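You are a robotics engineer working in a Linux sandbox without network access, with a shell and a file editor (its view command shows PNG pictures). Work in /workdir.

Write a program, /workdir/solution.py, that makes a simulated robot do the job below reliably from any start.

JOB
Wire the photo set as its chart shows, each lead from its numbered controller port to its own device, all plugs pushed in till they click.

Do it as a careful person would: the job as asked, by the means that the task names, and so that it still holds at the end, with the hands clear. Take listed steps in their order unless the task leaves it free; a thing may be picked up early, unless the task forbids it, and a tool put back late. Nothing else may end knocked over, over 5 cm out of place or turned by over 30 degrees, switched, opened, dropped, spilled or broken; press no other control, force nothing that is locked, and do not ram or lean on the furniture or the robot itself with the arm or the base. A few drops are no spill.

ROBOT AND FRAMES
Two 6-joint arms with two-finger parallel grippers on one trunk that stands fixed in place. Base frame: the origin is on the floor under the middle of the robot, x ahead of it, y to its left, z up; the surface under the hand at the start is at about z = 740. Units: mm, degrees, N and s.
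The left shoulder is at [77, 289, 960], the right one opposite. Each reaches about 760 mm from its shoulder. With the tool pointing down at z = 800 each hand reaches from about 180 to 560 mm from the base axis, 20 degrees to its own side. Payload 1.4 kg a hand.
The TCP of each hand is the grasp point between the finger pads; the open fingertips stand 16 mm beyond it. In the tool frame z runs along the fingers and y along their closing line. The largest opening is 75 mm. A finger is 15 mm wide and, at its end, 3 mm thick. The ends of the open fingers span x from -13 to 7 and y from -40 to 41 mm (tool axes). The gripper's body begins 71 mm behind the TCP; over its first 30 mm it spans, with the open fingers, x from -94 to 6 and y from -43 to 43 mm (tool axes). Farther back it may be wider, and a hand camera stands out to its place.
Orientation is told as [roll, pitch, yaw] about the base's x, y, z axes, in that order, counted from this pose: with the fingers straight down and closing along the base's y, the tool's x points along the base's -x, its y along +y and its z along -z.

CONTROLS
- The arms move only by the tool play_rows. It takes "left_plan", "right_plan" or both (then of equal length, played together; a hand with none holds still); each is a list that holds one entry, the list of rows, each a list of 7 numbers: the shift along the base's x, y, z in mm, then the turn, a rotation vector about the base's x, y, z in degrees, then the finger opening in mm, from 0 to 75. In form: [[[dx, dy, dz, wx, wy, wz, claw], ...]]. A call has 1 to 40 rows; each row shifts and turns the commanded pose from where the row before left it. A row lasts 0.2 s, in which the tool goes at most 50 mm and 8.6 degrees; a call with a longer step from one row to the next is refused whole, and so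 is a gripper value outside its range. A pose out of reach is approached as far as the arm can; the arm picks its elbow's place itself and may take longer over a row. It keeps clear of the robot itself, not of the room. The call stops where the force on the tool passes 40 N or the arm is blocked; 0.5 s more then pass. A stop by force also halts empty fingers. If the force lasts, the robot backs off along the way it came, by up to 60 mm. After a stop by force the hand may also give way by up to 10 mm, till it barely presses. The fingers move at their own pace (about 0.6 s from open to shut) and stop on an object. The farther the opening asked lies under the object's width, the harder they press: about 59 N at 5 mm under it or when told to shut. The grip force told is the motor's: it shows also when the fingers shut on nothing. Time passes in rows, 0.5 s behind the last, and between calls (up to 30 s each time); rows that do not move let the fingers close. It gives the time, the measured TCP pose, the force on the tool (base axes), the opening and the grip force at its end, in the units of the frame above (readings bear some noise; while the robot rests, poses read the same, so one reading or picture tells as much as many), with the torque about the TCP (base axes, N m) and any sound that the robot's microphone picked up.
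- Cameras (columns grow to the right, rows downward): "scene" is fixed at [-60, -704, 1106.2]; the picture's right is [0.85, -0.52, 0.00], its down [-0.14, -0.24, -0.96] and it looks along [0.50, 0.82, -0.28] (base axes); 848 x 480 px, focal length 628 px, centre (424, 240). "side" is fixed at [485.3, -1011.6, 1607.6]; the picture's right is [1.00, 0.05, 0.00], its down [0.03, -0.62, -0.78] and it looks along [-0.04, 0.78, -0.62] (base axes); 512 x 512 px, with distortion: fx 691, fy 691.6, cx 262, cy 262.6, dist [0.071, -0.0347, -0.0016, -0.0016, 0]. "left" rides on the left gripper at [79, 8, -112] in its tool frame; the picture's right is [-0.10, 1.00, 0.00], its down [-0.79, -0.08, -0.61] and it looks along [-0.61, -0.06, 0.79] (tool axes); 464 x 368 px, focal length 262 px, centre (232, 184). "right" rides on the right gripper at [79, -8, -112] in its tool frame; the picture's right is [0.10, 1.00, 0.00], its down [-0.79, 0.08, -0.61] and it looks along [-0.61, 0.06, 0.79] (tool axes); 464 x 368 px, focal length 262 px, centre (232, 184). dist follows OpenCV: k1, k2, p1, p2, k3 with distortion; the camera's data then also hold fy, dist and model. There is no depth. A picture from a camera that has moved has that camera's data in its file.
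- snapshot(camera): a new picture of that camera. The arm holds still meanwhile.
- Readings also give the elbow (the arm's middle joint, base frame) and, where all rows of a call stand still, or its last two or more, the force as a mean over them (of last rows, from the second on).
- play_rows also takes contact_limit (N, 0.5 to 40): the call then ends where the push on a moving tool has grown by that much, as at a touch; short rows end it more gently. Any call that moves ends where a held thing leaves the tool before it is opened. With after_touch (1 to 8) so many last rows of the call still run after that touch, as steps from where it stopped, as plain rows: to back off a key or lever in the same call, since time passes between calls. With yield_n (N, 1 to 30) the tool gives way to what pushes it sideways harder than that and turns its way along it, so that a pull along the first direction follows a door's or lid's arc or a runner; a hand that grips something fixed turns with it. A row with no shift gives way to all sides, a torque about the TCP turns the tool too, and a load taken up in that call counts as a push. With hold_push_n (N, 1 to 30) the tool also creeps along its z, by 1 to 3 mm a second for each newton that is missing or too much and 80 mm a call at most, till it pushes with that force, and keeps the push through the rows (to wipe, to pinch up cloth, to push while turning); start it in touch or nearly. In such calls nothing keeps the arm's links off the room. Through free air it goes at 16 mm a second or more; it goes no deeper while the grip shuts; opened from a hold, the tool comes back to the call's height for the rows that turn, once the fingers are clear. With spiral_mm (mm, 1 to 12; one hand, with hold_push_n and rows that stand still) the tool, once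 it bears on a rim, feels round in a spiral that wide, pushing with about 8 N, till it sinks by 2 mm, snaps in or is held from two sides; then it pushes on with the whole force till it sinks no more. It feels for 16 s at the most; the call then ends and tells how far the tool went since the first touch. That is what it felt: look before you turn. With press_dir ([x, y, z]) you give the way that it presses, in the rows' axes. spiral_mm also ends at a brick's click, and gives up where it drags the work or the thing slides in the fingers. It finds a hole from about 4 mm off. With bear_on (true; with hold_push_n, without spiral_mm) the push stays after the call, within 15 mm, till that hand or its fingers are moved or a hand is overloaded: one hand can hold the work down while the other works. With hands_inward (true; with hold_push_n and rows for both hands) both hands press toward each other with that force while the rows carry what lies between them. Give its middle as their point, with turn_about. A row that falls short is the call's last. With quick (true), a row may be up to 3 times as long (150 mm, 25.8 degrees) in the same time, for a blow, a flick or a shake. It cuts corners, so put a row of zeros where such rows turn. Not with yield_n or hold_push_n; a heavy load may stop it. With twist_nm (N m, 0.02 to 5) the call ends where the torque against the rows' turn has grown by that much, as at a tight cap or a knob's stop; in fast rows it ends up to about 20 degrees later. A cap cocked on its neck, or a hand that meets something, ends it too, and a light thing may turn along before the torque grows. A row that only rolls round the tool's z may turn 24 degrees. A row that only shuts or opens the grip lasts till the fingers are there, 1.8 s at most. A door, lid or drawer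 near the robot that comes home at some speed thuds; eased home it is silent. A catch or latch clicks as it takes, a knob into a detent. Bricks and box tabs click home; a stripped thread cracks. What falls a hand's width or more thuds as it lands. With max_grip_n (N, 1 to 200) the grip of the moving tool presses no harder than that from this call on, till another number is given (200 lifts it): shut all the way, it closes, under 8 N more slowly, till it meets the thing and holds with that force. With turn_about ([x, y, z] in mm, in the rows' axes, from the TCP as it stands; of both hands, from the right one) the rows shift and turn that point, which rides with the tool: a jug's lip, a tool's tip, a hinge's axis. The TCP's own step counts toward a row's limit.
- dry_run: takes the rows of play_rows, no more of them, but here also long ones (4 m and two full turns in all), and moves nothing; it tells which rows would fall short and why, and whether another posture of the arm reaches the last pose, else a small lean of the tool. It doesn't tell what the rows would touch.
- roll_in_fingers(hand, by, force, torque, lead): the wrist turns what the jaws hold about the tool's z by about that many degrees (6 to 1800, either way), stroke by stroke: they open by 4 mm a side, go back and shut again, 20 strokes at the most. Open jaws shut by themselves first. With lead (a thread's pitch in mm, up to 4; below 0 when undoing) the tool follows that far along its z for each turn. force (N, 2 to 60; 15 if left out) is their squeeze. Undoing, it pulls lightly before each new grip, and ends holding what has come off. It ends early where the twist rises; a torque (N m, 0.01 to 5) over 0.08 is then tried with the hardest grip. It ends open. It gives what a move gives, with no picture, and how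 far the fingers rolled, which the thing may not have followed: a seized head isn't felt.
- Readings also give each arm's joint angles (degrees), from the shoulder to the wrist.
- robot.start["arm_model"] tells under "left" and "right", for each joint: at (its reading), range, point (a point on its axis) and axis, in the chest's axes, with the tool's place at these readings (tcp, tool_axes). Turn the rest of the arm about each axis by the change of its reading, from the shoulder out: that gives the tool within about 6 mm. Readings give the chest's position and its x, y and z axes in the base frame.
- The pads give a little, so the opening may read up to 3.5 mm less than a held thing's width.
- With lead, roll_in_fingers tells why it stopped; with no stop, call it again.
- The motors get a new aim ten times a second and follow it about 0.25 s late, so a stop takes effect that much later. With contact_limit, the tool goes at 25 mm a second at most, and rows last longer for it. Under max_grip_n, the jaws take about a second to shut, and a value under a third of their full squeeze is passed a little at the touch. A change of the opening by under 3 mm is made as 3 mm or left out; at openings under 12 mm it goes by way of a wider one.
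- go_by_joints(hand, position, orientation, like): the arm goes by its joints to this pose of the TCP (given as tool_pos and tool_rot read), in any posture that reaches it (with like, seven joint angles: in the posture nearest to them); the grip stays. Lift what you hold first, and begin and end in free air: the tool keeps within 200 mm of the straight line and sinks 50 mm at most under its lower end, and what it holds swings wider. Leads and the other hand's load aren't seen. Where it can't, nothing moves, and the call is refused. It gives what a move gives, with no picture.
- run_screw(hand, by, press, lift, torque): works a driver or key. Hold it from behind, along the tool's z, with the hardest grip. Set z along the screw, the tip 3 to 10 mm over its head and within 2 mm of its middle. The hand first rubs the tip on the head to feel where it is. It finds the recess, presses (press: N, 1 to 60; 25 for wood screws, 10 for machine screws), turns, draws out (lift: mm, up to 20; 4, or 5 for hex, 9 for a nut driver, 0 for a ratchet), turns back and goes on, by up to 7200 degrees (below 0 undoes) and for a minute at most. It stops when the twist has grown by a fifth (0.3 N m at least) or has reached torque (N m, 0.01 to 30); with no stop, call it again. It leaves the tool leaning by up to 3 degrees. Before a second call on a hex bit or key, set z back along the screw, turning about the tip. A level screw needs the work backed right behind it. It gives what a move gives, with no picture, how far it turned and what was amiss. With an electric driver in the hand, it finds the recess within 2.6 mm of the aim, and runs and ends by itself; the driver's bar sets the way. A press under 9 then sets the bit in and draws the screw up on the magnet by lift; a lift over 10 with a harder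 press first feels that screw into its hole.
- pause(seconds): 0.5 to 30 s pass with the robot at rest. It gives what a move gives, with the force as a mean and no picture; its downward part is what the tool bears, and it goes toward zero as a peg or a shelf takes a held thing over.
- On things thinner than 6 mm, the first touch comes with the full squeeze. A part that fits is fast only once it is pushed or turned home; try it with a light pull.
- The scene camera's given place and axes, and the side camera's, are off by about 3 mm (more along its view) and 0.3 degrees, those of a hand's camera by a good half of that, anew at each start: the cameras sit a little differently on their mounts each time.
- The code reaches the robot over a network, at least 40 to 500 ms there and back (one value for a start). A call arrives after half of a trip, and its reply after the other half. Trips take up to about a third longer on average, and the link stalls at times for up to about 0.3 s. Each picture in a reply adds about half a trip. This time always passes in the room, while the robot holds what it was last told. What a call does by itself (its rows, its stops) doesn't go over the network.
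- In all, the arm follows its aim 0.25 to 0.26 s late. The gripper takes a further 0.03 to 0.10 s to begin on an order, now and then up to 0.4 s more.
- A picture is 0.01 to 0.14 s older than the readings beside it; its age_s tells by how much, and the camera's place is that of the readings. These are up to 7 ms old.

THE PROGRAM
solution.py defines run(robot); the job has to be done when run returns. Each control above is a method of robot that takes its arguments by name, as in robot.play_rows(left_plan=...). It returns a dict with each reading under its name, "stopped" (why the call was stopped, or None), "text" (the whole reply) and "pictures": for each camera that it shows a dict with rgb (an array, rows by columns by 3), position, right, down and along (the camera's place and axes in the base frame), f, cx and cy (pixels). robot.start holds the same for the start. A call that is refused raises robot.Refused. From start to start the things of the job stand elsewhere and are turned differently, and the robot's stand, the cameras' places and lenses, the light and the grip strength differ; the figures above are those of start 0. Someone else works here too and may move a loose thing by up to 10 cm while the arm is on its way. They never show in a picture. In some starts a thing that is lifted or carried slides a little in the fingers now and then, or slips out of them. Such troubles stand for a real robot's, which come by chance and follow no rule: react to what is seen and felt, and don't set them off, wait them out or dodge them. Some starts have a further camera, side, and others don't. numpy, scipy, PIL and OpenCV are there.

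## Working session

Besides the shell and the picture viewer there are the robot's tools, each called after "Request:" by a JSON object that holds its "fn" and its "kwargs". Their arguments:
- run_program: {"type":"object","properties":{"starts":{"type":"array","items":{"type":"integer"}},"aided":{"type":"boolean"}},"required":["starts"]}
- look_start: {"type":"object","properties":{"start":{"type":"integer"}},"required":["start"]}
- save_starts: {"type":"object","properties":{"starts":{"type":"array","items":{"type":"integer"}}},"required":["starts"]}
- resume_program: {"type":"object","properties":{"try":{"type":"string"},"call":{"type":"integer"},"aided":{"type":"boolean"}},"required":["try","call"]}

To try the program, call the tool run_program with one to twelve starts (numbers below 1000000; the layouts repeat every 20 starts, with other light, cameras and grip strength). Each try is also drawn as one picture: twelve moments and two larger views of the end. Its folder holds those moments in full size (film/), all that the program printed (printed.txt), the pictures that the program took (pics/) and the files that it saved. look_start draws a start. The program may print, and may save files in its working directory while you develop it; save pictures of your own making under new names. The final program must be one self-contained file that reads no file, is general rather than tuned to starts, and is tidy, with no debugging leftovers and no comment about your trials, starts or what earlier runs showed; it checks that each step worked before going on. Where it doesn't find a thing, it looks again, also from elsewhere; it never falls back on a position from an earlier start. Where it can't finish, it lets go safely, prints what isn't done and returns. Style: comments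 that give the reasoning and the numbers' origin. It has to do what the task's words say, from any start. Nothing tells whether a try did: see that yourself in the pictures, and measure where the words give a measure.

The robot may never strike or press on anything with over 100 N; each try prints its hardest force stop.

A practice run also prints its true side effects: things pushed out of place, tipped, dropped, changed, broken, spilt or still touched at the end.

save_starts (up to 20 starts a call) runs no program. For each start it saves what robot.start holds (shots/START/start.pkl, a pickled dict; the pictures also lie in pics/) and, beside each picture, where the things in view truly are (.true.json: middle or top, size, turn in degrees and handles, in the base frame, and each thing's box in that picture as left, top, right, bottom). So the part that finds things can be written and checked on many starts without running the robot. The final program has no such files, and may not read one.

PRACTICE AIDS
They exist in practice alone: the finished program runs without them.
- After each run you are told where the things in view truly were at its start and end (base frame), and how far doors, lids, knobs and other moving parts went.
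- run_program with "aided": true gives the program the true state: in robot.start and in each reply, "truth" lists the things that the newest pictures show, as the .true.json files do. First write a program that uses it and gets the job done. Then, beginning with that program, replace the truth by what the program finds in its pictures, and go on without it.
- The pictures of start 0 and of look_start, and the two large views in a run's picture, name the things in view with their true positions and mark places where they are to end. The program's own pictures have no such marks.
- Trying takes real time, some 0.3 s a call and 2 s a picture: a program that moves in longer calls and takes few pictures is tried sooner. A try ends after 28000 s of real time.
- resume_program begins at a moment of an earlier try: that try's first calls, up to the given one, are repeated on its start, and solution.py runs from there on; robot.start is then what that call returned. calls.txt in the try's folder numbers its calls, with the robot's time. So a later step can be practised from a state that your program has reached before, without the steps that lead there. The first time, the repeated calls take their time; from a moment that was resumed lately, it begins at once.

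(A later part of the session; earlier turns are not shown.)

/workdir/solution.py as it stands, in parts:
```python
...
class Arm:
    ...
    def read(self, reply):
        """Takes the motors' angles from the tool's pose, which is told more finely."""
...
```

```bash
cd /workdir; sed -n 1,290p src/4_hand.py
```

```text
# -------------------------------------------------------------------- handling the plugs

# Opening to leave a plug, or to take one that lies askew.  Else the fingers come down 19 mm
# apart: with 4 mm to spare on each side, they seldom catch a cable that lies beside it.
OPEN, SLIM = 24, 19
# What the fingers read on a plug alone (about 10.9); a miss or a second plug reads otherwise.
ON_PLUG = (9.5, 12.3)
# Scores of a plug's fit in a picture: a clear one has 0.55 to 0.9, a half hidden one less,
# and crossing cables or the odd patch of a pale box up to 0.5.
CLEAR, SEEN = 0.53, 0.4
# The hand leans back by one of these, or its body would meet the boxes before the plug does.
TILTS = [35, 39, 42]
# Beyond this lean, the camera would be on the table before the fingertips.
MOST_TILT = 46

# How a plug is held: its height over GRIP, and the hand's tilt that levels it.
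Held = namedtuple("Held", "height tilt")


def raised(pose, height):
    return pose + np.r_[height * Z, 0, 0, 0]


def backed(pose, length):
    """A pose drawn back along the fingers."""
    return pose - np.r_[length * attitude(*pose[3:]) @ Z, 0, 0, 0]


def heading(plug):
    return np.degrees(np.arctan2(plug.axis[1], plug.axis[0]))


def pitch_of(plug):
    return np.degrees(np.arcsin(plug.axis[2]))


def levelled(plug):
    return Plug(np.r_[plug.middle[:2], PLUG_RADIUS], unit(plug.axis * [1, 1, 0]), plug.score)


def spare_place(name):
    """A pose for laying a plug down, well before a socket."""
    return np.array([-100, SOCKETS[name].y, PLUG_RADIUS, 0, 0, TILTS[0]])


class Aim:
    """Places a held plug by the tip of its pin, counted from a socket's mouth."""

    def __init__(self, name, held, roll, tilt):
        self.name, self.roll, self.tilt = name, roll, tilt
        self.pin = 9 if SOCKETS[name].wide else 13.5
        self.tip = attitude(0, 0, held.tilt).T @ [PLUG_HALF + self.pin, 0, held.height]
        self.point = GRIP + self.tip

    def pose(self, place, rock=np.zeros(3)):
        rotation = turn(rock) @ attitude(0, self.roll, self.tilt)
        return np.r_[mouth(self.name) + place - rotation @ self.tip, angles_of(rotation)]

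    def place(self, frame):
        return frame[0] + frame[1] @ self.tip - mouth(self.name)


class Hand(Arm):
    """An arm with the skills of the job."""

    def __init__(self, *arguments):
        super().__init__(*arguments)
        self.calibrated, self.table, self.last_seen = False, None, {}

    def park(self):
        """High and to its own side, out of the other arm's way."""
        place = np.array([290, 450 * self.outward, 930]) - self.cal[ORIGIN]
        return self.travel(np.r_[place, 0, 0, 10])

    def first_fit(self, poses):
        """The first of some poses that the arm can take with room to spare, in a list."""
        fitting = (pose for pose in poses if self.fits(np.array(pose, float), hand_skin(OPEN), 12))
        return [np.array(pose, float) for pose in itertools.islice(fitting, 1)]

    def overviews(self):
        """From 320 mm up, the camera takes in 500 mm of the row and the table before it."""
        return sum((self.first_fit((-225, self.outward * y, 195, 0, 0, tilt) for tilt in (3, 12, 20))
                    for y in (330, 160, -10)), [])

    def above(self, place):
        """A pose that shows a place from nearly straight above, if there is one.  The hand faces
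        along the row, so that its body stays off the lights and its fingers hide nothing near
        the boxes.  To a far place it has to lean back."""
        return self.first_fit(
            (np.clip(place[0], -230, back), place[1] + (10 + 3 * tilt) * self.outward, 125,
             -yaw * self.outward, 0, tilt)
            for back, yaw, tilt in itertools.product((-85, -115, -145), (80, 60, 40), (0, 12, 24)))

    def survey(self):
        """Calibrates on the overviews and on nearer views with the wrist in working postures."""
        out = self.outward
        near = [(-110, 100 * out, 130, -70 * out, 0, 0), (-120, 30 * out, 85, 0, -15 * out, 35),
                (-140, 170 * out, 95, -30 * out, 10 * out, 38), (-140, 300 * out, 100, 10 * out, 0, 33)]
        self.gap = OPEN
        for shift in (0, -25):
            views = [self.snap() for pose in self.overviews() + near
                     if self.travel(np.add(pose, [shift, shift, 0, 0, 0, 0]))]
            if views and self.calibrate(views):
                for colour in COLOURS:
                    plugs = [plug for view in views[:3] for plug in self.lying(view, colour)]
                    if plugs:
                        self.last_seen[colour] = max(plugs, key=lambda plug: plug.score).middle
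                trace("SURVEY", self.side, self.cal[ZERO], self.cal[PLAY], self.cal[ORIGIN], {c: p[:2].round().tolist() for c, p in self.last_seen.items()})
                self.calibrated = True
                break
        return self.calibrated

    # ---- finding

    def likeness(self, view, colour):
        table = view.table_hue()
        self.table = self.table if table is None else table
        return view.likeness(colour, self.table)

    def hide_seated(self, view):
        """From above, a plug in a socket could pass for one on the table."""
        view.cover([mouth(name) + grid((-36.0, 4), (-6, 6), (-6, 6)) for name in self.home], 2)
        return view

    def lying(self, view, colour):
        return [plug for plug in view.find_lying(self.likeness(view, colour)) if plug.score > SEEN]

    def find(self, colour, duds=()):
        """Looks for a lead's loose plugs where they were last seen, then all over, till one
        shows clearly.  Duds are places to pass over.  Gives the best view and its plugs."""
        place = self.last_seen.get(colour, np.array([-120.0, 170 * self.outward, 0]))
        spots = sorted(grid([-120.0], span(400, 200)), key=lambda spot: abs(spot[1] - place[1]))
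        wide = sorted(self.overviews(), key=lambda pose: abs(pose[1] - place[1]))
        best = None, []
        for pose in itertools.chain(self.above(place), wide, *map(self.above, spots[:4])):
            if self.travel(pose):
                view = self.hide_seated(self.look())
                plugs = [plug for plug in self.lying(view, colour)
                         if all(np.linalg.norm(plug.middle - dud) > 12 for dud in duds)]
                trace("  found", colour, [(p.middle[:2].round().tolist(), round(heading(p)), round(float(p.score), 2), true_plug(colour, self.cal[ORIGIN], p.middle)) for p in plugs])
                if plugs and plugs[0].score > CLEAR:
                    return view, [plug for plug in plugs if plug.score > CLEAR]
                if plugs and not (best[1] and best[1][0].score > plugs[0].score):
                    best = view, plugs[:1]
        return best

    # ---- picking up

    def plan_grasp(self, plug, tilt, way=0, swing=24):
        """The pose that takes a plug with the fingertips on the table, or None; with way 180, from
        its front.  Near a box or the wrist's limit the hand leans aside or turns by up to swing
        degrees; the closing fingers then turn the plug.  One that lies beneath a finished plug
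        is left alone: lifted, it would wind its cable round that."""
        body = plug.middle + np.outer(np.arange(-23, 14, 6), plug.axis)
        if any(((body[:, 0] > -45) & (np.abs(body[:, 1] - SOCKETS[name].y) < 10)).any()
               for name in self.home):
            return None
        choices = sorted(grid(span(swing, 8), span(15, 5)), key=lambda c: abs(c[0]) + 2 * abs(c[1]))
        for room, (yaw, roll) in itertools.product((8, 4), choices):
            pose = np.r_[plug.middle[:2], PLUG_RADIUS, wrap(heading(plug) + way + yaw), roll,
                         min(tilt + pitch_of(plug) * (not way), MOST_TILT)]
            if all(self.fits(raised(pose, height), hand_skin(OPEN), room) for height in (0, 50)):
                return pose
        return None

    def hover(self, colour, plug, plan, least):
        """Looks at a plug from 35 mm over the pose that plan gives for it.  What the camera
        shows from there hardly depends on the calibration.  Gives the plug as it lies now, or
        None if it scores under least or keeps moving away."""
        for _ in range(3):
            pose = plan(plug)
            if pose is None:                     # the caller has to move it first
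                return plug
            if not self.travel(raised(pose, 35)):
                return None
            view, before = self.hide_seated(self.look()), plug
            like = self.likeness(view, colour)
            plug = view.fit_pitch(like, view.fit_lying(like, levelled(plug), 9, 15))
            trace("  close", colour, plug.middle, heading(plug), pitch_of(plug), plug.score, true_plug(colour, self.cal[ORIGIN], plug.middle), close=(colour, plug))
            if plug.score < least:
                return None
            if np.linalg.norm((plug.middle - before.middle)[:2]) < 7:
                return plug
        return None

    def close(self):
        """Shuts gently, so that a plug can settle, and only then with the whole force.
        Tells whether there is one plug between the fingers."""
        self.grip(0, max_grip_n=20)
        if ON_PLUG[0] < self.opening() < ON_PLUG[1] + 4:
            self.grip(0, max_grip_n=200)
        trace("GRIP", self.opening(), self.reply[self.side + "_grip_force"], self.pose())
        return self.holds()

    def holds(self):
        return self.gap == 0 and ON_PLUG[0] < self.opening() < ON_PLUG[1]

    def pick(self, plug, pose, wide):
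        """Takes a plug off the table.  Tells how it sits in the fingers, or None."""
        askew = abs(wrap(2 * (pose[3] - heading(plug)))) > 10
        self.gap = OPEN + 3 * askew if wide or askew else SLIM
        # The table sets the height; 4.5 N keep the fingertips on it against the arm's friction.
        if not (self.move(raised(pose, 8), 8) and self.move(raised(pose, -1), 3, -4.5 * Z)
                and self.close()):
            self.let_go()
            return None
        # The pads' give leaves a plug about 1.5 mm higher than it lay.
        held = Held(plug.middle[2] - PLUG_RADIUS + 1.5, self.pose()[5] - pitch_of(plug))
        self.move(raised(self.pose(), 55), 14)
        return held

    def carries(self, colour, held):
        """Whether the plug is still in the fingers, and no other lead's was taken for it."""
        view = self.look()
        shares = {name: view.held_share(self.likeness(view, name), self.frame(), held.tilt)
                  for name in COLOURS}
        trace("  held", colour, held.height, held.tilt, shares[colour], max(shares.values()), true_held(colour, self), held=(colour, held, true_held(colour, self)))
        return self.holds() and shares[colour] > max(shares.values()) - 0.4

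    def let_go(self):
        """Takes the push off, opens, and draws the fingers back along themselves."""
        self.follow([self.links()] * 3)
        self.grip(OPEN)
        self.move(backed(self.pose(), 35), 10)

    def lay_down(self, colour, pose):
        self.last_seen[colour] = pose[:3] if self.holds() else self.pose()[:3]
        if self.holds() and self.travel(raised(pose, 25)):
            self.move(raised(pose, -1), 5, -3 * Z)
        self.let_go()

    def clear_places(self, colour, view, plug):
        """Where a plug could be laid instead, the best first: free of leads, near, and turned well
        toward the boxes, since its cable turns it part of the way back.  Gives each place with
        the turn that leads to it."""
        clutter, options = np.max([self.likeness(view, name) for name in COLOURS], 0), []
        anchors = [mouth(name) for name in self.home if self.home[name] == colour]
        for angle, dx, dy in grid(-np.sign(heading(plug)) * np.array([0, 25, 50, 80]),
                                  [40, 0, -40, -70, -100], span(60, 30)):
            goal = Plug(plug.middle + [dx, dy, 0], turn(angle * Z) @ plug.axis, 1)
            # The shortest lead has slack within 220 mm of its socket; the table ends at -250.
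            slack = all(np.linalg.norm(goal.middle - anchor) <= max(220, np.linalg.norm(plug.middle - anchor))
                        for anchor in anchors)
            if slack and -215 < goal.middle[0] < -55:
                spots = grid(span(24, 2), span(16, 2)) @ [goal.axis, np.cross(Z, goal.axis)]
                pixels = view.project(goal.middle + spots)
                cover = np.where(view.shows(pixels), sample(clutter, pixels), 0.08).mean()
                options.append((cover + (np.hypot(dx, dy) + abs(heading(goal))) / 1000, angle, goal))
        return [option[1:] for option in sorted(options, key=lambda option: option[0])]

    def relocate(self, colour, view, plug, tilt, least):
        """Moves a plug that cannot be taken as its socket needs: takes it any way that the hand
        fits, and lays it where it can.  Tells whether it did."""
        plug = levelled(plug)
        plans = [functools.partial(self.plan_grasp, tilt=lean, way=way, swing=swing)
                 for swing in (8, 24) for lean in (15, 0, 32) for way in (0, 180)]
        starts = [(plan, pose) for plan in plans if (pose := plan(plug)) is not None]
        goals = (option for option in self.clear_places(colour, view, plug)
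                 if starts and self.plan_grasp(option[1], tilt, swing=0) is not None)
        for angle, goal in goals:
            for plan, start in starts:
                end = np.r_[goal.middle, start[3] + angle, 0, start[5]]
                if self.fits(end, hand_skin(OPEN), 8) and abs(end[3]) < 180:
                    plug = self.hover(colour, plug, plan, least)
                    start = None if plug is None else plan(plug)
                    trace("RELOCATE", colour, start, end)
                    if start is None or self.pick(plug, start, False) is None:
                        return False
                    self.lay_down(colour, end)
                    return True
        return False

    def pairings(self, plugs, names):
        """The ways to go on, as (plug, socket, tilt), the best first.  A lead's first plug goes to
        the farther socket, or it would swing the second one in beneath itself.  The plug nearer
        to the boxes is rather for the device (named first), so that the cable does not cross."""
        plugs = sorted(plugs[:len(names)], key=lambda plug: -plug.middle[0])
        middle = np.mean([plug.middle for plug in plugs], 0)
        name = max(names, key=lambda name: abs(SOCKETS[name].y - middle[1]))
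        tilt = self.stance(name, TILTS)[1]
        return [(plug, name, tilt) for plug in (plugs if name == names[0] else plugs[::-1])]

    def fetch(self, colour, names):
        """Gets hold of one of a lead's loose plugs, for one of its open sockets.  Gives the socket,
        the hold, and the pose where the plug lay; or None."""
        duds, misses = [], 0
        for attempt in range(9):
            view, plugs = self.find(colour, duds) if misses < 2 * len(names) + 1 else (None, [])
            if not plugs:
                break
```

```bash
cd /workdir; sed -n 290,540p src/4_hand.py; cat src/5_chart.py src/6_run.py; cat dev.py build.py
```

```text
                break
            options = self.pairings(plugs, names)
            ready = [option for option in options if self.plan_grasp(option[0], option[2]) is not None]
            plug, name, tilt = (ready or options)[misses // 2 % len(ready or options)]
            self.last_seen[colour] = np.mean([option[0].middle for option in options], 0)
            least, plan = CLEAR if attempt < 2 else SEEN, functools.partial(self.plan_grasp, tilt=tilt)
            seen = self.hover(colour, plug, plan, least)
            if seen is None:                     # moved, hidden, or no plug at all
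                duds += [plug.middle] * (attempt >= 2)
            elif (pose := plan(seen)) is None:
                misses += not self.relocate(colour, view, seen, tilt, least)
            else:
                held = self.pick(seen, pose, misses % 2)
                if held is not None and self.carries(colour, held):
                    return name, held, pose
                if held is not None:
                    self.lay_down(colour, pose)
                misses += 1
        return None

    # ---- plugging in

    def stance(self, name, tilts):
        """The roll and tilt that best keep the hand's body off the lights and the camera with
        the plug home, and the room that they leave; 18 mm is all that the rocking needs."""
        skin, options = hand_skin(12), [(-np.inf, 0, tilts[0], 0)]
        for roll, tilt in grid(span(40, 5), tilts):
            pose = np.r_[mouth(name) - PLUG_HALF * X, 0, roll, tilt]
            links = self.links_for(pose)
            if links is not None and (self.within(links, 8) == links).all():
                room = self.room(links, skin[skin[:, 2] < -45])
                options.append((min(room, 18) - 0.05 * abs(roll) - 0.2 * tilt, roll, tilt, room))
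        return max(options)[1:]

    def aim_at(self, name, held):
        """The aim that levels the plug; or, if that leaves no room, nearly levels it."""
        for off in (0, 2, -2, 4, -4, 7, -7):
            roll, tilt, room = self.stance(name, [held.tilt + off])
            if room > 8:
                return Aim(name, held, roll, tilt)
        return None

    def rock(self, aim, place, force, nod=4.0):
        """Pushes the plug at a place.  Pushed straight it jams half way; circling twice by 4
        degrees about its tip it walks in.  A push of over 12 N ends within the call, since the
        robot takes an arm that stands under it for blocked.  Gives where the tip is then."""
        phases, swell = np.arange(1, 21) * np.pi / 5, ramp(10 - np.abs(np.arange(-9, 11)), 0, 3)
        rocks = swell[:, None] * np.c_[0 * phases, nod * np.cos(phases), 4 * np.sin(phases)]
        path = [self.links_for(aim.pose(place, rock), self.links()) for rock in rocks]
        forces = [force] * 20 + list(np.linspace(force, 12 * np.sign(force), 4)[1:]) * (abs(force) > 12)
        if all(links is not None for links in path):
            self.follow(path + path[-1:] * (len(forces) - 20), np.outer(forces, X), aim.point)
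        at = aim.place(self.frame())
        trace("PUSH", force, at, self.pose()[3:] - [0, aim.roll, aim.tilt], self.heard, self.reply[self.side + "_contact_force"], self.opening(), peek(self, aim.name))
        return at

    def seek(self, aim, width):
        """Feels for the socket: the pin bears on the box with 3 N and sweeps down and up in lanes
        1.2 mm apart (it catches from 1.7 mm off), from width mm right of the socket to the left.
        Gives the place on the box's face where the pin went in, or None."""
        lane, reach = -width, 15
        if not (self.move(aim.pose([-18, lane, 13]), 8) and self.move(aim.pose([-5, lane, 12]), 5)
                and self.move(aim.pose([1, lane, 12]), 2, 3 * X, aim.point)):
            return None
        at = aim.place(self.frame())
        trace("TOUCH", aim.name, aim.roll, at)
        faces, bias = [at[0]], np.zeros(3)       # bias: by the cable's pull and friction
        for k in range(int(2.5 * width) + 9):
            way, face = 1 if k % 2 else -1, np.median(faces)
            if not self.move(aim.pose([face + 1, lane, way * reach] - bias), 4.5, 3 * X, aim.point):
                return None
            before, at = at, aim.place(self.frame())
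            trace("SWEEP", lane, at)
            if not self.holds():
                return None
            # A pin that stays behind the hand, or sinks in, may have caught.  If so, it goes in
            # by 2 mm or more under 7 N; on the bare face it seems to by 0.3 mm.
            if way * at[2] < 8.5 or at[0] > face + 2:
                place = np.array([face, at[1], at[2] - 2 * way])
                if self.rock(aim, place + 5 * X, 7)[0] > face + 1.5 or self.clicked():
                    return place
                reach = min(reach + 1.5, 19)
            else:
                faces.append(at[0])
            middle = (before + at) / 2
            bias = np.clip(bias + [0, 0.4 * (middle[1] - lane), 0.2 * middle[2]], -6, 6)
            if middle[1] > width + 2.5:          # the pin trails the hand by about that much
                break
            lane += 1.2 * (middle[1] < lane + 1.5)
        return None

    def straighten(self, aim, place):
        """A plug that is held by the very fingertips can swivel in them when its pin catches.  The
        hand then stands too low (a straight plug leaves it above -3 mm), and a push would buckle
        the plug further.  This swivels it back, and gives the place to push at."""
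        start = aim.place(self.frame())
        if start[2] > -4.5:
            return place
        for rise in (12, 17, 22):
            self.move(aim.pose(start + rise * turn(aim.roll * X) @ Z), 3, 7 * X, aim.point)
            at = aim.place(self.frame())
            trace("STRAIGHTEN", at, peek(self, aim.name))
            if at[2] > -1:
                break
        return np.r_[place[0], at[1:]]

    def push(self, aim, place):
        """Works a caught plug home, and tells whether it stayed in the socket.  The force grows
        till the click, to well over the 25 N that a plug may need, and the nodding grows in case
        the plug sits crooked in the fingers."""
        for force, nod in ((12, 4), (16, 4), (20, 4), (23, 6), (26, 8), (28, 4), (30, 6)):
            if self.clicked():
                break
            place = self.straighten(aim, place)
            at = self.rock(aim, place + aim.pin * X, force, nod)
            # Under 12 N a pin that is in seems at least 2 mm deep, one on the bare face does not.
            inside = at[0] > place[0] + 1 and np.linalg.norm(at[1:] - place[1:]) < 9
            if not (self.clicked() or (inside and self.holds())):
                return False
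        return True

    def clicked(self):
        return "snap" in self.heard

    def comes_out(self):
        """Draws back by 25 mm, which is a pull of 5 N.  Tells whether the plug came along."""
        start = self.pose()
        self.move(start - [25, 0, 0, 0, 0, 0], 6)
        return self.pose()[0] < start[0] - 13

    def insert(self, colour, name, held, origin):
        """Takes the held plug into a socket and lets go, or else lays it back where it came from.
        Tells whether it is fast in the socket."""
        aim, self.heard = self.aim_at(name, held), ""
        for width in (3.6, 6, 8) if aim else ():
            if not (self.travel(aim.pose([-35, -4, 28])) and self.carries(colour, held)):
                break
            place = self.seek(aim, width)
            stayed = place is not None and self.push(aim, place)
            if self.clicked() or (not self.comes_out() and stayed):
                self.let_go()
                return True
            if stayed:                           # it was in the socket, so the hold is at fault
                break
        self.lay_down(colour, np.r_[min(origin[0], -85), origin[1:4], 0, origin[5]])
        return False

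    def regrip(self, name, out):
        """Takes hold of a plug that sits in a socket, so many mm short of home.  The fingers reach
        4 mm lower than off the table, in case it droops.  Gives the aim, or None."""
        roll, tilt, _ = self.stance(name, TILTS)
        aim, self.heard = Aim(name, Held(4, tilt), roll, tilt), ""
        pose = aim.pose([aim.pin - out, 0, 0])
        if self.travel(backed(pose, 35)):
            self.look()
            if self.move(backed(pose, 10), 8) and self.move(pose, 3) and self.close():
                return aim
            self.let_go()
        return None

    def press_home(self, colour, name):
        """Takes a plug anew that may have stuck half way (6 mm short), which sets the hand square
        to it, and pushes it on.  Without a click it is tried by a light pull, and laid down if it
        comes.  Tells whether it is fast."""
        aim = self.regrip(name, 6)
        if aim is None:
            return False
        self.push(aim, aim.place(self.frame()) - (aim.pin - 6) * X)
        if self.clicked() or not self.comes_out():
            self.let_go()
            return True
        self.lay_down(colour, spare_place(name))
        return False

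    def unplug(self, name):
        """Pulls a plug out again, and gives its hold or None.  A level pull would make the arm dip
        by 2.5 mm per N as the plug comes, so it is aimed upward by nearly as much."""
        aim = self.regrip(name, 0)
        if aim is None:
            return None
        start = aim.place(self.frame())
        for force in (6, 11, 16, 20, 24):
            if self.rock(aim, start + [-5, 0, 2 * force], -force)[0] < start[0] - 25:
                self.strain = np.zeros(6)
                del self.home[name]
                return Held(4, aim.tilt)
        self.let_go()
        return None

    def start_over(self, lead):
        """For a lead whose second plug cannot be had where it is: pulls the first one out and lifts
        it till the lead hangs free, beyond its device.  On the way down to the port, the lead is
        then laid out over the open table.  Gives what fetch gives."""
        held = self.unplug(lead.port if lead.port in self.home else lead.device)
        if held is None:
            return None
        # A lead is 250 to 300 mm longer than its sockets are apart.
        length = abs(SOCKETS[lead.device].y - SOCKETS[lead.port].y) + 300
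        place = np.array([-100, SOCKETS[lead.port].y + 0.6 * length * self.outward, 0])
        for pose in self.first_fit(np.r_[place[:2], length * share, 0, 0, tilt]
                                   for share in (1, 0.8) for tilt in (35, 50, 65, 80, 95)):
            self.travel(pose)
        self.last_seen[lead.colour] = place - 40 * X
        trace("HUNG", self.pose())
        return lead.port, held, spare_place(lead.port)

    def connect(self, lead):
        """Plugs a lead into those of its sockets that are still open."""
        failures = 0
        for _ in range(7):
            names = [name for name in (lead.device, lead.port) if name not in self.home]
            if not names:
                return
            taken = self.fetch(lead.colour, names) if failures < 3 or len(names) == 2 else None
            if taken is None and len(names) == 1:
                taken, failures = self.start_over(lead), 0
            if taken is None:
                return
            name = taken[0]
            if self.insert(lead.colour, *taken) and (self.clicked() or self.press_home(lead.colour, name)):
                self.home[name] = lead.colour
            failures = 0 if name in self.home else failures + 1
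            trace("RESULT", lead.colour, name, name in self.home)

    def check(self, name):
        """Looks whether a plug is still home, from two places if need be, and mends or notes what
        is amiss.  Home ones measure up to 2.5 mm out, stuck ones 6.  A plug that cables or glare
        hide is trusted, unless it turns up on the table.  Tells whether all was well."""
        colour, fits = self.home[name], []
        for pose in self.above(mouth(name)) + self.above(mouth(name) - 35 * self.outward * Y):
            if self.travel(pose):
                view = self.look()
                fits.append(view.fit_seated(self.likeness(view, colour), name))
                trace("SEATED", colour, name, *fits[-1], true_plug(colour, self.cal[ORIGIN], mouth(name)), seated=(colour, name))
                if fits[-1][0] < 3.5 and fits[-1][1] > SEEN:
                    return True
        if any(score > CLEAR for _, score in fits):
            if not self.press_home(colour, name):
                del self.home[name]
            return False
        loose = sum(plug.score > CLEAR for plug in self.find(colour)[1])
        if loose + list(self.home.values()).count(colour) > 2:
            del self.home[name]
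            return False
        return True


# --------------------------------------------------------------------------- the chart
# It leans on a stand behind the controller.  Places on it are (down, right) from its middle,
# as measured in straightened pictures: a dark strip with the ports' numbers in rising order,
# and in each row a bar in the lead's colour that leads to a frame with the device's name.

CHART_SLOPE, CHART_HEIGHT = 60.0, 133.0
CHART_ROWS = -54 + 43.1 * np.arange(5)
BAR_BELOW_ROW, NAME_MIDDLE = 7.5, 119.0
NAME_SIZES = [(132, 16), (132, 21), (105, 24)]          # short names are printed larger
PORTS = [name for name in SOCKETS if name.startswith("port")]
DEVICES = [name for name in SOCKETS if name not in PORTS]
Lead = namedtuple("Lead", "colour port device")


def on_chart(view, stand, downs, rights):
    """The pixel places of a mesh on a chart that stands at (x, y, z, yaw)."""
    axes = turn(stand[3] * Z) @ turn(-CHART_SLOPE * Y)
    mesh = grid(downs, rights).reshape(len(downs), len(rights), 2)
    return view.project(stand[:3] - mesh @ axes.T[:2])


def ink(view, pixels, step):
    """From 0 to 1: how much darker each place is than the paper within 40 mm of it."""
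    light, size = sample(view.tone, pixels)[..., 0], int(80 / step) | 1
    paper = cv2.morphologyEx(cv2.blur(light, (3, 3)), cv2.MORPH_CLOSE, np.ones((size, size)))
    return np.where(view.shows(pixels), ramp(paper - light, 0, 0.5), np.float32(0.25))


def find_chart(view):
    """Where the chart stands, and its likeness (up to 1) to the print that all rows share."""
    downs, rights = np.arange(-84, 146, 2.0), np.arange(-196, 204, 2.0)
    down, right = np.meshgrid(downs, rights, indexing="ij")
    in_row = (down - CHART_ROWS[0] + 21.5) % 43.1 - 21.5
    inside = (np.abs(down - CHART_ROWS[2]) < 108).astype(np.float32)
    pattern = inside * np.select(
        [np.abs(right + 148) < 29,                                            # strip
         (np.abs(right + 38) < 80) & (np.abs(in_row - BAR_BELOW_ROW) < 4),    # bars
         (np.abs(right + 38) < 35) & (np.abs(in_row + 8) < 8),                # their words
         (np.abs(right - NAME_MIDDLE) < 66) & (np.abs(in_row) < 9)],          # names
        np.float32([0.9, 0.7, 0.45, 0.55]))

    def match(stand, reach):
        """The best shift of the pattern in the plane of a stand."""
        pixels = on_chart(view, stand, *[np.arange(line[0] - more, line[-1] + more + 1, 2)
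                                         for line, more in zip((downs, rights), reach)])
        scores = cv2.matchTemplate(ink(view, pixels, 2), pattern, cv2.TM_CCOEFF_NORMED)
        shift = 2 * np.array(np.unravel_index(scores.argmax(), scores.shape)) - reach
        axes = turn(stand[3] * Z) @ turn(-CHART_SLOPE * Y)
        return stand - np.r_[shift @ axes.T[:2], 0], scores.max()

    stands = grid(np.arange(200, 380, 20.0), [0.0], [CHART_HEIGHT], span(12, 4))
    stand = max((match(stand, (24, 160)) for stand in stands), key=lambda fit: fit[1])[0]
    stands = stand + grid(span(16, 8), [0.0], [0.0], span(4, 1))
    return max((match(stand, (16, 16)) for stand in stands), key=lambda fit: fit[1])


def lettering(name, size):
    """A name in capitals, stretched to a size, 1 px to the mm."""
    canvas, x = np.zeros((160, 1000), np.uint8), 20
    for word in name.upper().split():
        cv2.putText(canvas, word, (x, 120), cv2.FONT_HERSHEY_SIMPLEX, 4, 255, 11)
        x = np.flatnonzero(canvas.any(0))[-1] + 30
    left, top, width, height = cv2.boundingRect(canvas)
    word = cv2.resize(canvas[top:top + height, left:left + width].astype(np.float32), size,
                      interpolation=cv2.INTER_AREA)
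    spare = np.subtract((26, 136), word.shape)
    return cv2.GaussianBlur(np.pad(word, np.c_[spare // 2, spare - spare // 2]), (0, 0), 1.5)


def chart_votes(view):
    """For each row, how well each colour and each device's name fits it; zeros for what is
    not in view."""
    votes = np.zeros((2, 5, 5))
    stand, score = find_chart(view)
    trace("CHART", stand, score, chart=())
    for row, down in enumerate(CHART_ROWS if score > 0.5 else []):
        bar, paper = (on_chart(view, stand, down + below + span(1.5, 1.5), span(70, 4) - 38)
                      for below in (BAR_BELOW_ROW, 19))
        if view.shows(bar).mean() > 0.7:
            hue = np.median(sample(view.hue, bar) - sample(view.hue, paper), (0, 1))[:2]
            # Print is paler than plastic, so only the kind of colour counts.
            kinds = unit(np.subtract(list(COLOURS.values()), COLOURS["white"]))
            votes[0, row] = 1 - np.linalg.norm(hue / max(np.linalg.norm(hue), 0.2) - kinds, axis=1)
        field = on_chart(view, stand, down + span(17, 1), NAME_MIDDLE + span(74, 1))
        if view.shows(field).all():
            dark = -np.exp(sample(view.tone, field)[..., 0])
            votes[1, row] = [max(cv2.matchTemplate(dark, lettering(name, size), cv2.TM_CCOEFF_NORMED).max()
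                                 for size in NAME_SIZES) for name in DEVICES]
    return votes


def read_chart(hand):
    """The leads, or an empty list.  The hand looks from under its fingers, and
    from other places till every row is read; right readings score over 0.75, wrong ones under
    0.7.  Each colour and device occurs once, and a lead's two sockets are of one size."""
    votes = np.zeros((2, 5, 5))
    for y, tilt in ((0, 56.5), (-60, 60), (40, 53), (-30, 50), (0, 63)):
        if votes.max(2).min() < 0.6 and hand.travel(np.array([-40, y, 250, 0, 0, tilt])):
            votes = np.maximum(votes, chart_votes(hand.snap()))
    if (votes.max(2) < 0.6).sum(1).max() > 1:        # a single row follows from the others
        return []
    votes[1] -= [[SOCKETS[port].wide != SOCKETS[name].wide for name in DEVICES] for port in PORTS]
    colours, devices = (max(itertools.permutations(range(5)), key=lambda order: table[range(5), order].sum())
                        for table in votes)
    return [Lead(list(COLOURS)[i], port, DEVICES[j]) for port, i, j in zip(PORTS, colours, devices)]


# ---------------------------------------------------------------------------- the job

def serve(hand, leads):
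    """One round of an arm: it checks the plugs that it has put in, and connects what is open.
    Tells whether it found everything done."""
    # Each arm serves the devices on its side, the nearest first, so that no finished cable
    # hangs before an empty socket.
    own = sorted((lead for lead in leads if SOCKETS[lead.device].y * hand.outward > 0),
                 key=lambda lead: abs(SOCKETS[lead.device].y))
    names = sorted((name for lead in own for name in lead[1:]), key=lambda name: SOCKETS[name].y)
    sound = [name in hand.home and hand.check(name) for name in names]
    for lead in own:
        hand.connect(lead)
    return all(sound)


def run(robot):
    pictures, leads, home = robot.start["pictures"], [], {}
    origin = locate_set(pictures)
    hands = [Hand(robot, side, origin, home) for side in ("right", "left")]
    hands[1].park()
    # One round wires the set and the next one checks it; the others are for mending.
    for _ in range(5):
        done = []
        for hand in hands:
            if not (hand.calibrated or hand.survey()):
                hand.cal[ORIGIN] = locate_set({name: robot.snapshot(camera=name)["pictures"][name]
                                               for name in FIXED_CAMERAS if name in pictures})
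            elif leads := leads or read_chart(hand):
                done.append(serve(hand, leads))
            hand.park()
        if done == [True, True]:
            print("All five leads are home at both ends.")
            return
    if not leads:
        print("Not done: the set was not found, or its chart could not be read.")
    for lead in leads:
        for name in (lead.port, lead.device):
            if name not in home:
                print(f"Not done: the {lead.colour} lead is not home in the {name}.")
import numpy as np, pickle, sys, time
np.set_printoptions(precision=1,suppress=True,linewidth=220)
OUT=None; ROB=None; LOG=[]
BEFORE=None
def trace(*a,view=None,arm=None,quiet=False,before=None,**kw):
    global OUT,BEFORE
    if OUT is None: OUT=open('out.txt','w') if ROB else sys.stdout
    pre=f'{ROB.t:.0f}/{ROB.n}' if ROB else ''
    if before is not None: BEFORE=before
    if view is not None and ROB:
        LOG[-1].update(place=view.place.copy(),axes=view.axes.copy(),cal=arm.cal.copy(),frame=arm.frame(),gap=arm.opening(),bearings=view.bearings,local=arm.local); pre+=f' #{len(LOG)-1}'
    if view is not None and not quiet: a+=('shift',arm.pose()-BEFORE)
    if ROB and LOG: LOG[-1].update({k:[tuple(x) if isinstance(x,tuple) else x for x in v] for k,v in kw.items()})
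    if not quiet: print(pre,*[round(float(x),2) if isinstance(x,(float,np.floating)) else x for x in a],file=OUT,flush=True)
class Wrap:
    def __init__(s,r): s.r=r; s.start=r.start; s.Refused=r.Refused; s.t=0; s.n=0; s.truth=r.start.get('truth'); s.last={}
    def __getattr__(s,name):
        def f(**kw):
            r=getattr(s.r,name)(**kw); s.n+=1; s.t=r.get('t',s.t)
            if name=='snapshot':
                s.truth=r.get('truth'); c=kw['camera']; LOG.append(dict(cam=c,pic=r['pictures'][c],truth=s.truth,read=s.last,n=s.n))
            else: s.last={k:v for k,v in r.items() if k not in('pictures','truth','text')}
            return r
        return f
def true_plug(colour,origin,near):
    """truth in the set frame: body middle, heading, tilt"""
    if not ROB or not ROB.truth: return None
    o=np.array([540 if origin[0]>515 else 490,min((-130,-80,-30,20,70),key=lambda v:abs(v-origin[1])),740]); out=[]
    for t in ROB.truth:
        if t['name']==colour+' plug':
            a=np.radians(t['yaw']+90); d=np.array([np.cos(a),np.sin(a),0]); c=np.array(t['centre'])-o-d*(2 if t['size'][2]>48 else 0); out.append(np.r_[c,(t['yaw']+270)%360-180,t['tilt']-90])
    return min(out,key=lambda v:np.linalg.norm(v[:3]-near)) if out else None
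def main(run,robot):
    global ROB
    ROB=Wrap(robot); t0=time.time()
    try: run(ROB)
    finally:
        trace('END real',round(time.time()-t0),'cpu',round(time.process_time())); pickle.dump(dict(start=robot.start,log=LOG),open('log.pkl','wb'))
def true_held(colour,arm):
    """true middle in tool axes from GRIP, true yaw-hand yaw, true pitch"""
    p,R=arm.frame(); t=true_plug(colour,arm.cal[24:27],p)
    return None if t is None else np.r_[R.T@(t[:3]-p),t[3]-arm.pose()[3],t[4],arm.pose()[5]]
PEEK=False
def peek(arm,name):
    """true (out, y, z, yaw, pitch) of the plug at a socket"""
    if not (ROB and ROB.truth and PEEK): return ''
    import sol
    r=arm.listen(ROB.snapshot(camera=arm.side))
    if r.get('heard'): trace('HEARD in snapshot',r['heard'])
    m=sol.mouth(name); c=[t for t in (true_plug(k,arm.cal[24:27],m) for k in sol.COLOURS) if t is not None]
    if not c: return ''
    t=min(c,key=lambda t:np.linalg.norm(t[:3]-m+[15,0,0])); return np.r_[-13-t[0],t[1:3]-m[1:],(t[3]+90)%180-90,t[4]]
"""build.py [final]: joins src/*.py; dev build keeps the trace lines"""
import glob,sys,re
s=''.join(open(f).read() for f in sorted(glob.glob('/workdir/src/*.py')))
open('/workdir/sol.py','w').write(s.replace('\nX, Y, Z = np.eye(3)','import sys; sys.path.insert(0,"/workdir"); from dev import trace, true_plug, true_held, peek\nX, Y, Z = np.eye(3)',1))
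if sys.argv[1:]==['final']:
    open('/workdir/solution.py','w').write(''.join(l for l in s.splitlines(True) if not l.strip().startswith('trace(')))
else:
    open('/workdir/solution.py','w').write(open('/workdir/sol.py').read()+'\n_run=run\ndef run(robot):\n    import dev\n'+''.join('    '+a+'\n' for a in sys.argv[1:])+'    dev.main(_run,robot)\n')
```

```bash
cd /workdir; python build.py "dev.PEEK=True" && python -c "import ast;ast.parse(open('solution.py').read())" && tail -8 solution.py
```

```text
            if name not in home:
                print(f"Not done: the {lead.colour} lead is not home in the {name}.")

_run=run
def run(robot):
    import dev
    dev.PEEK=True
    dev.main(_run,robot)
```

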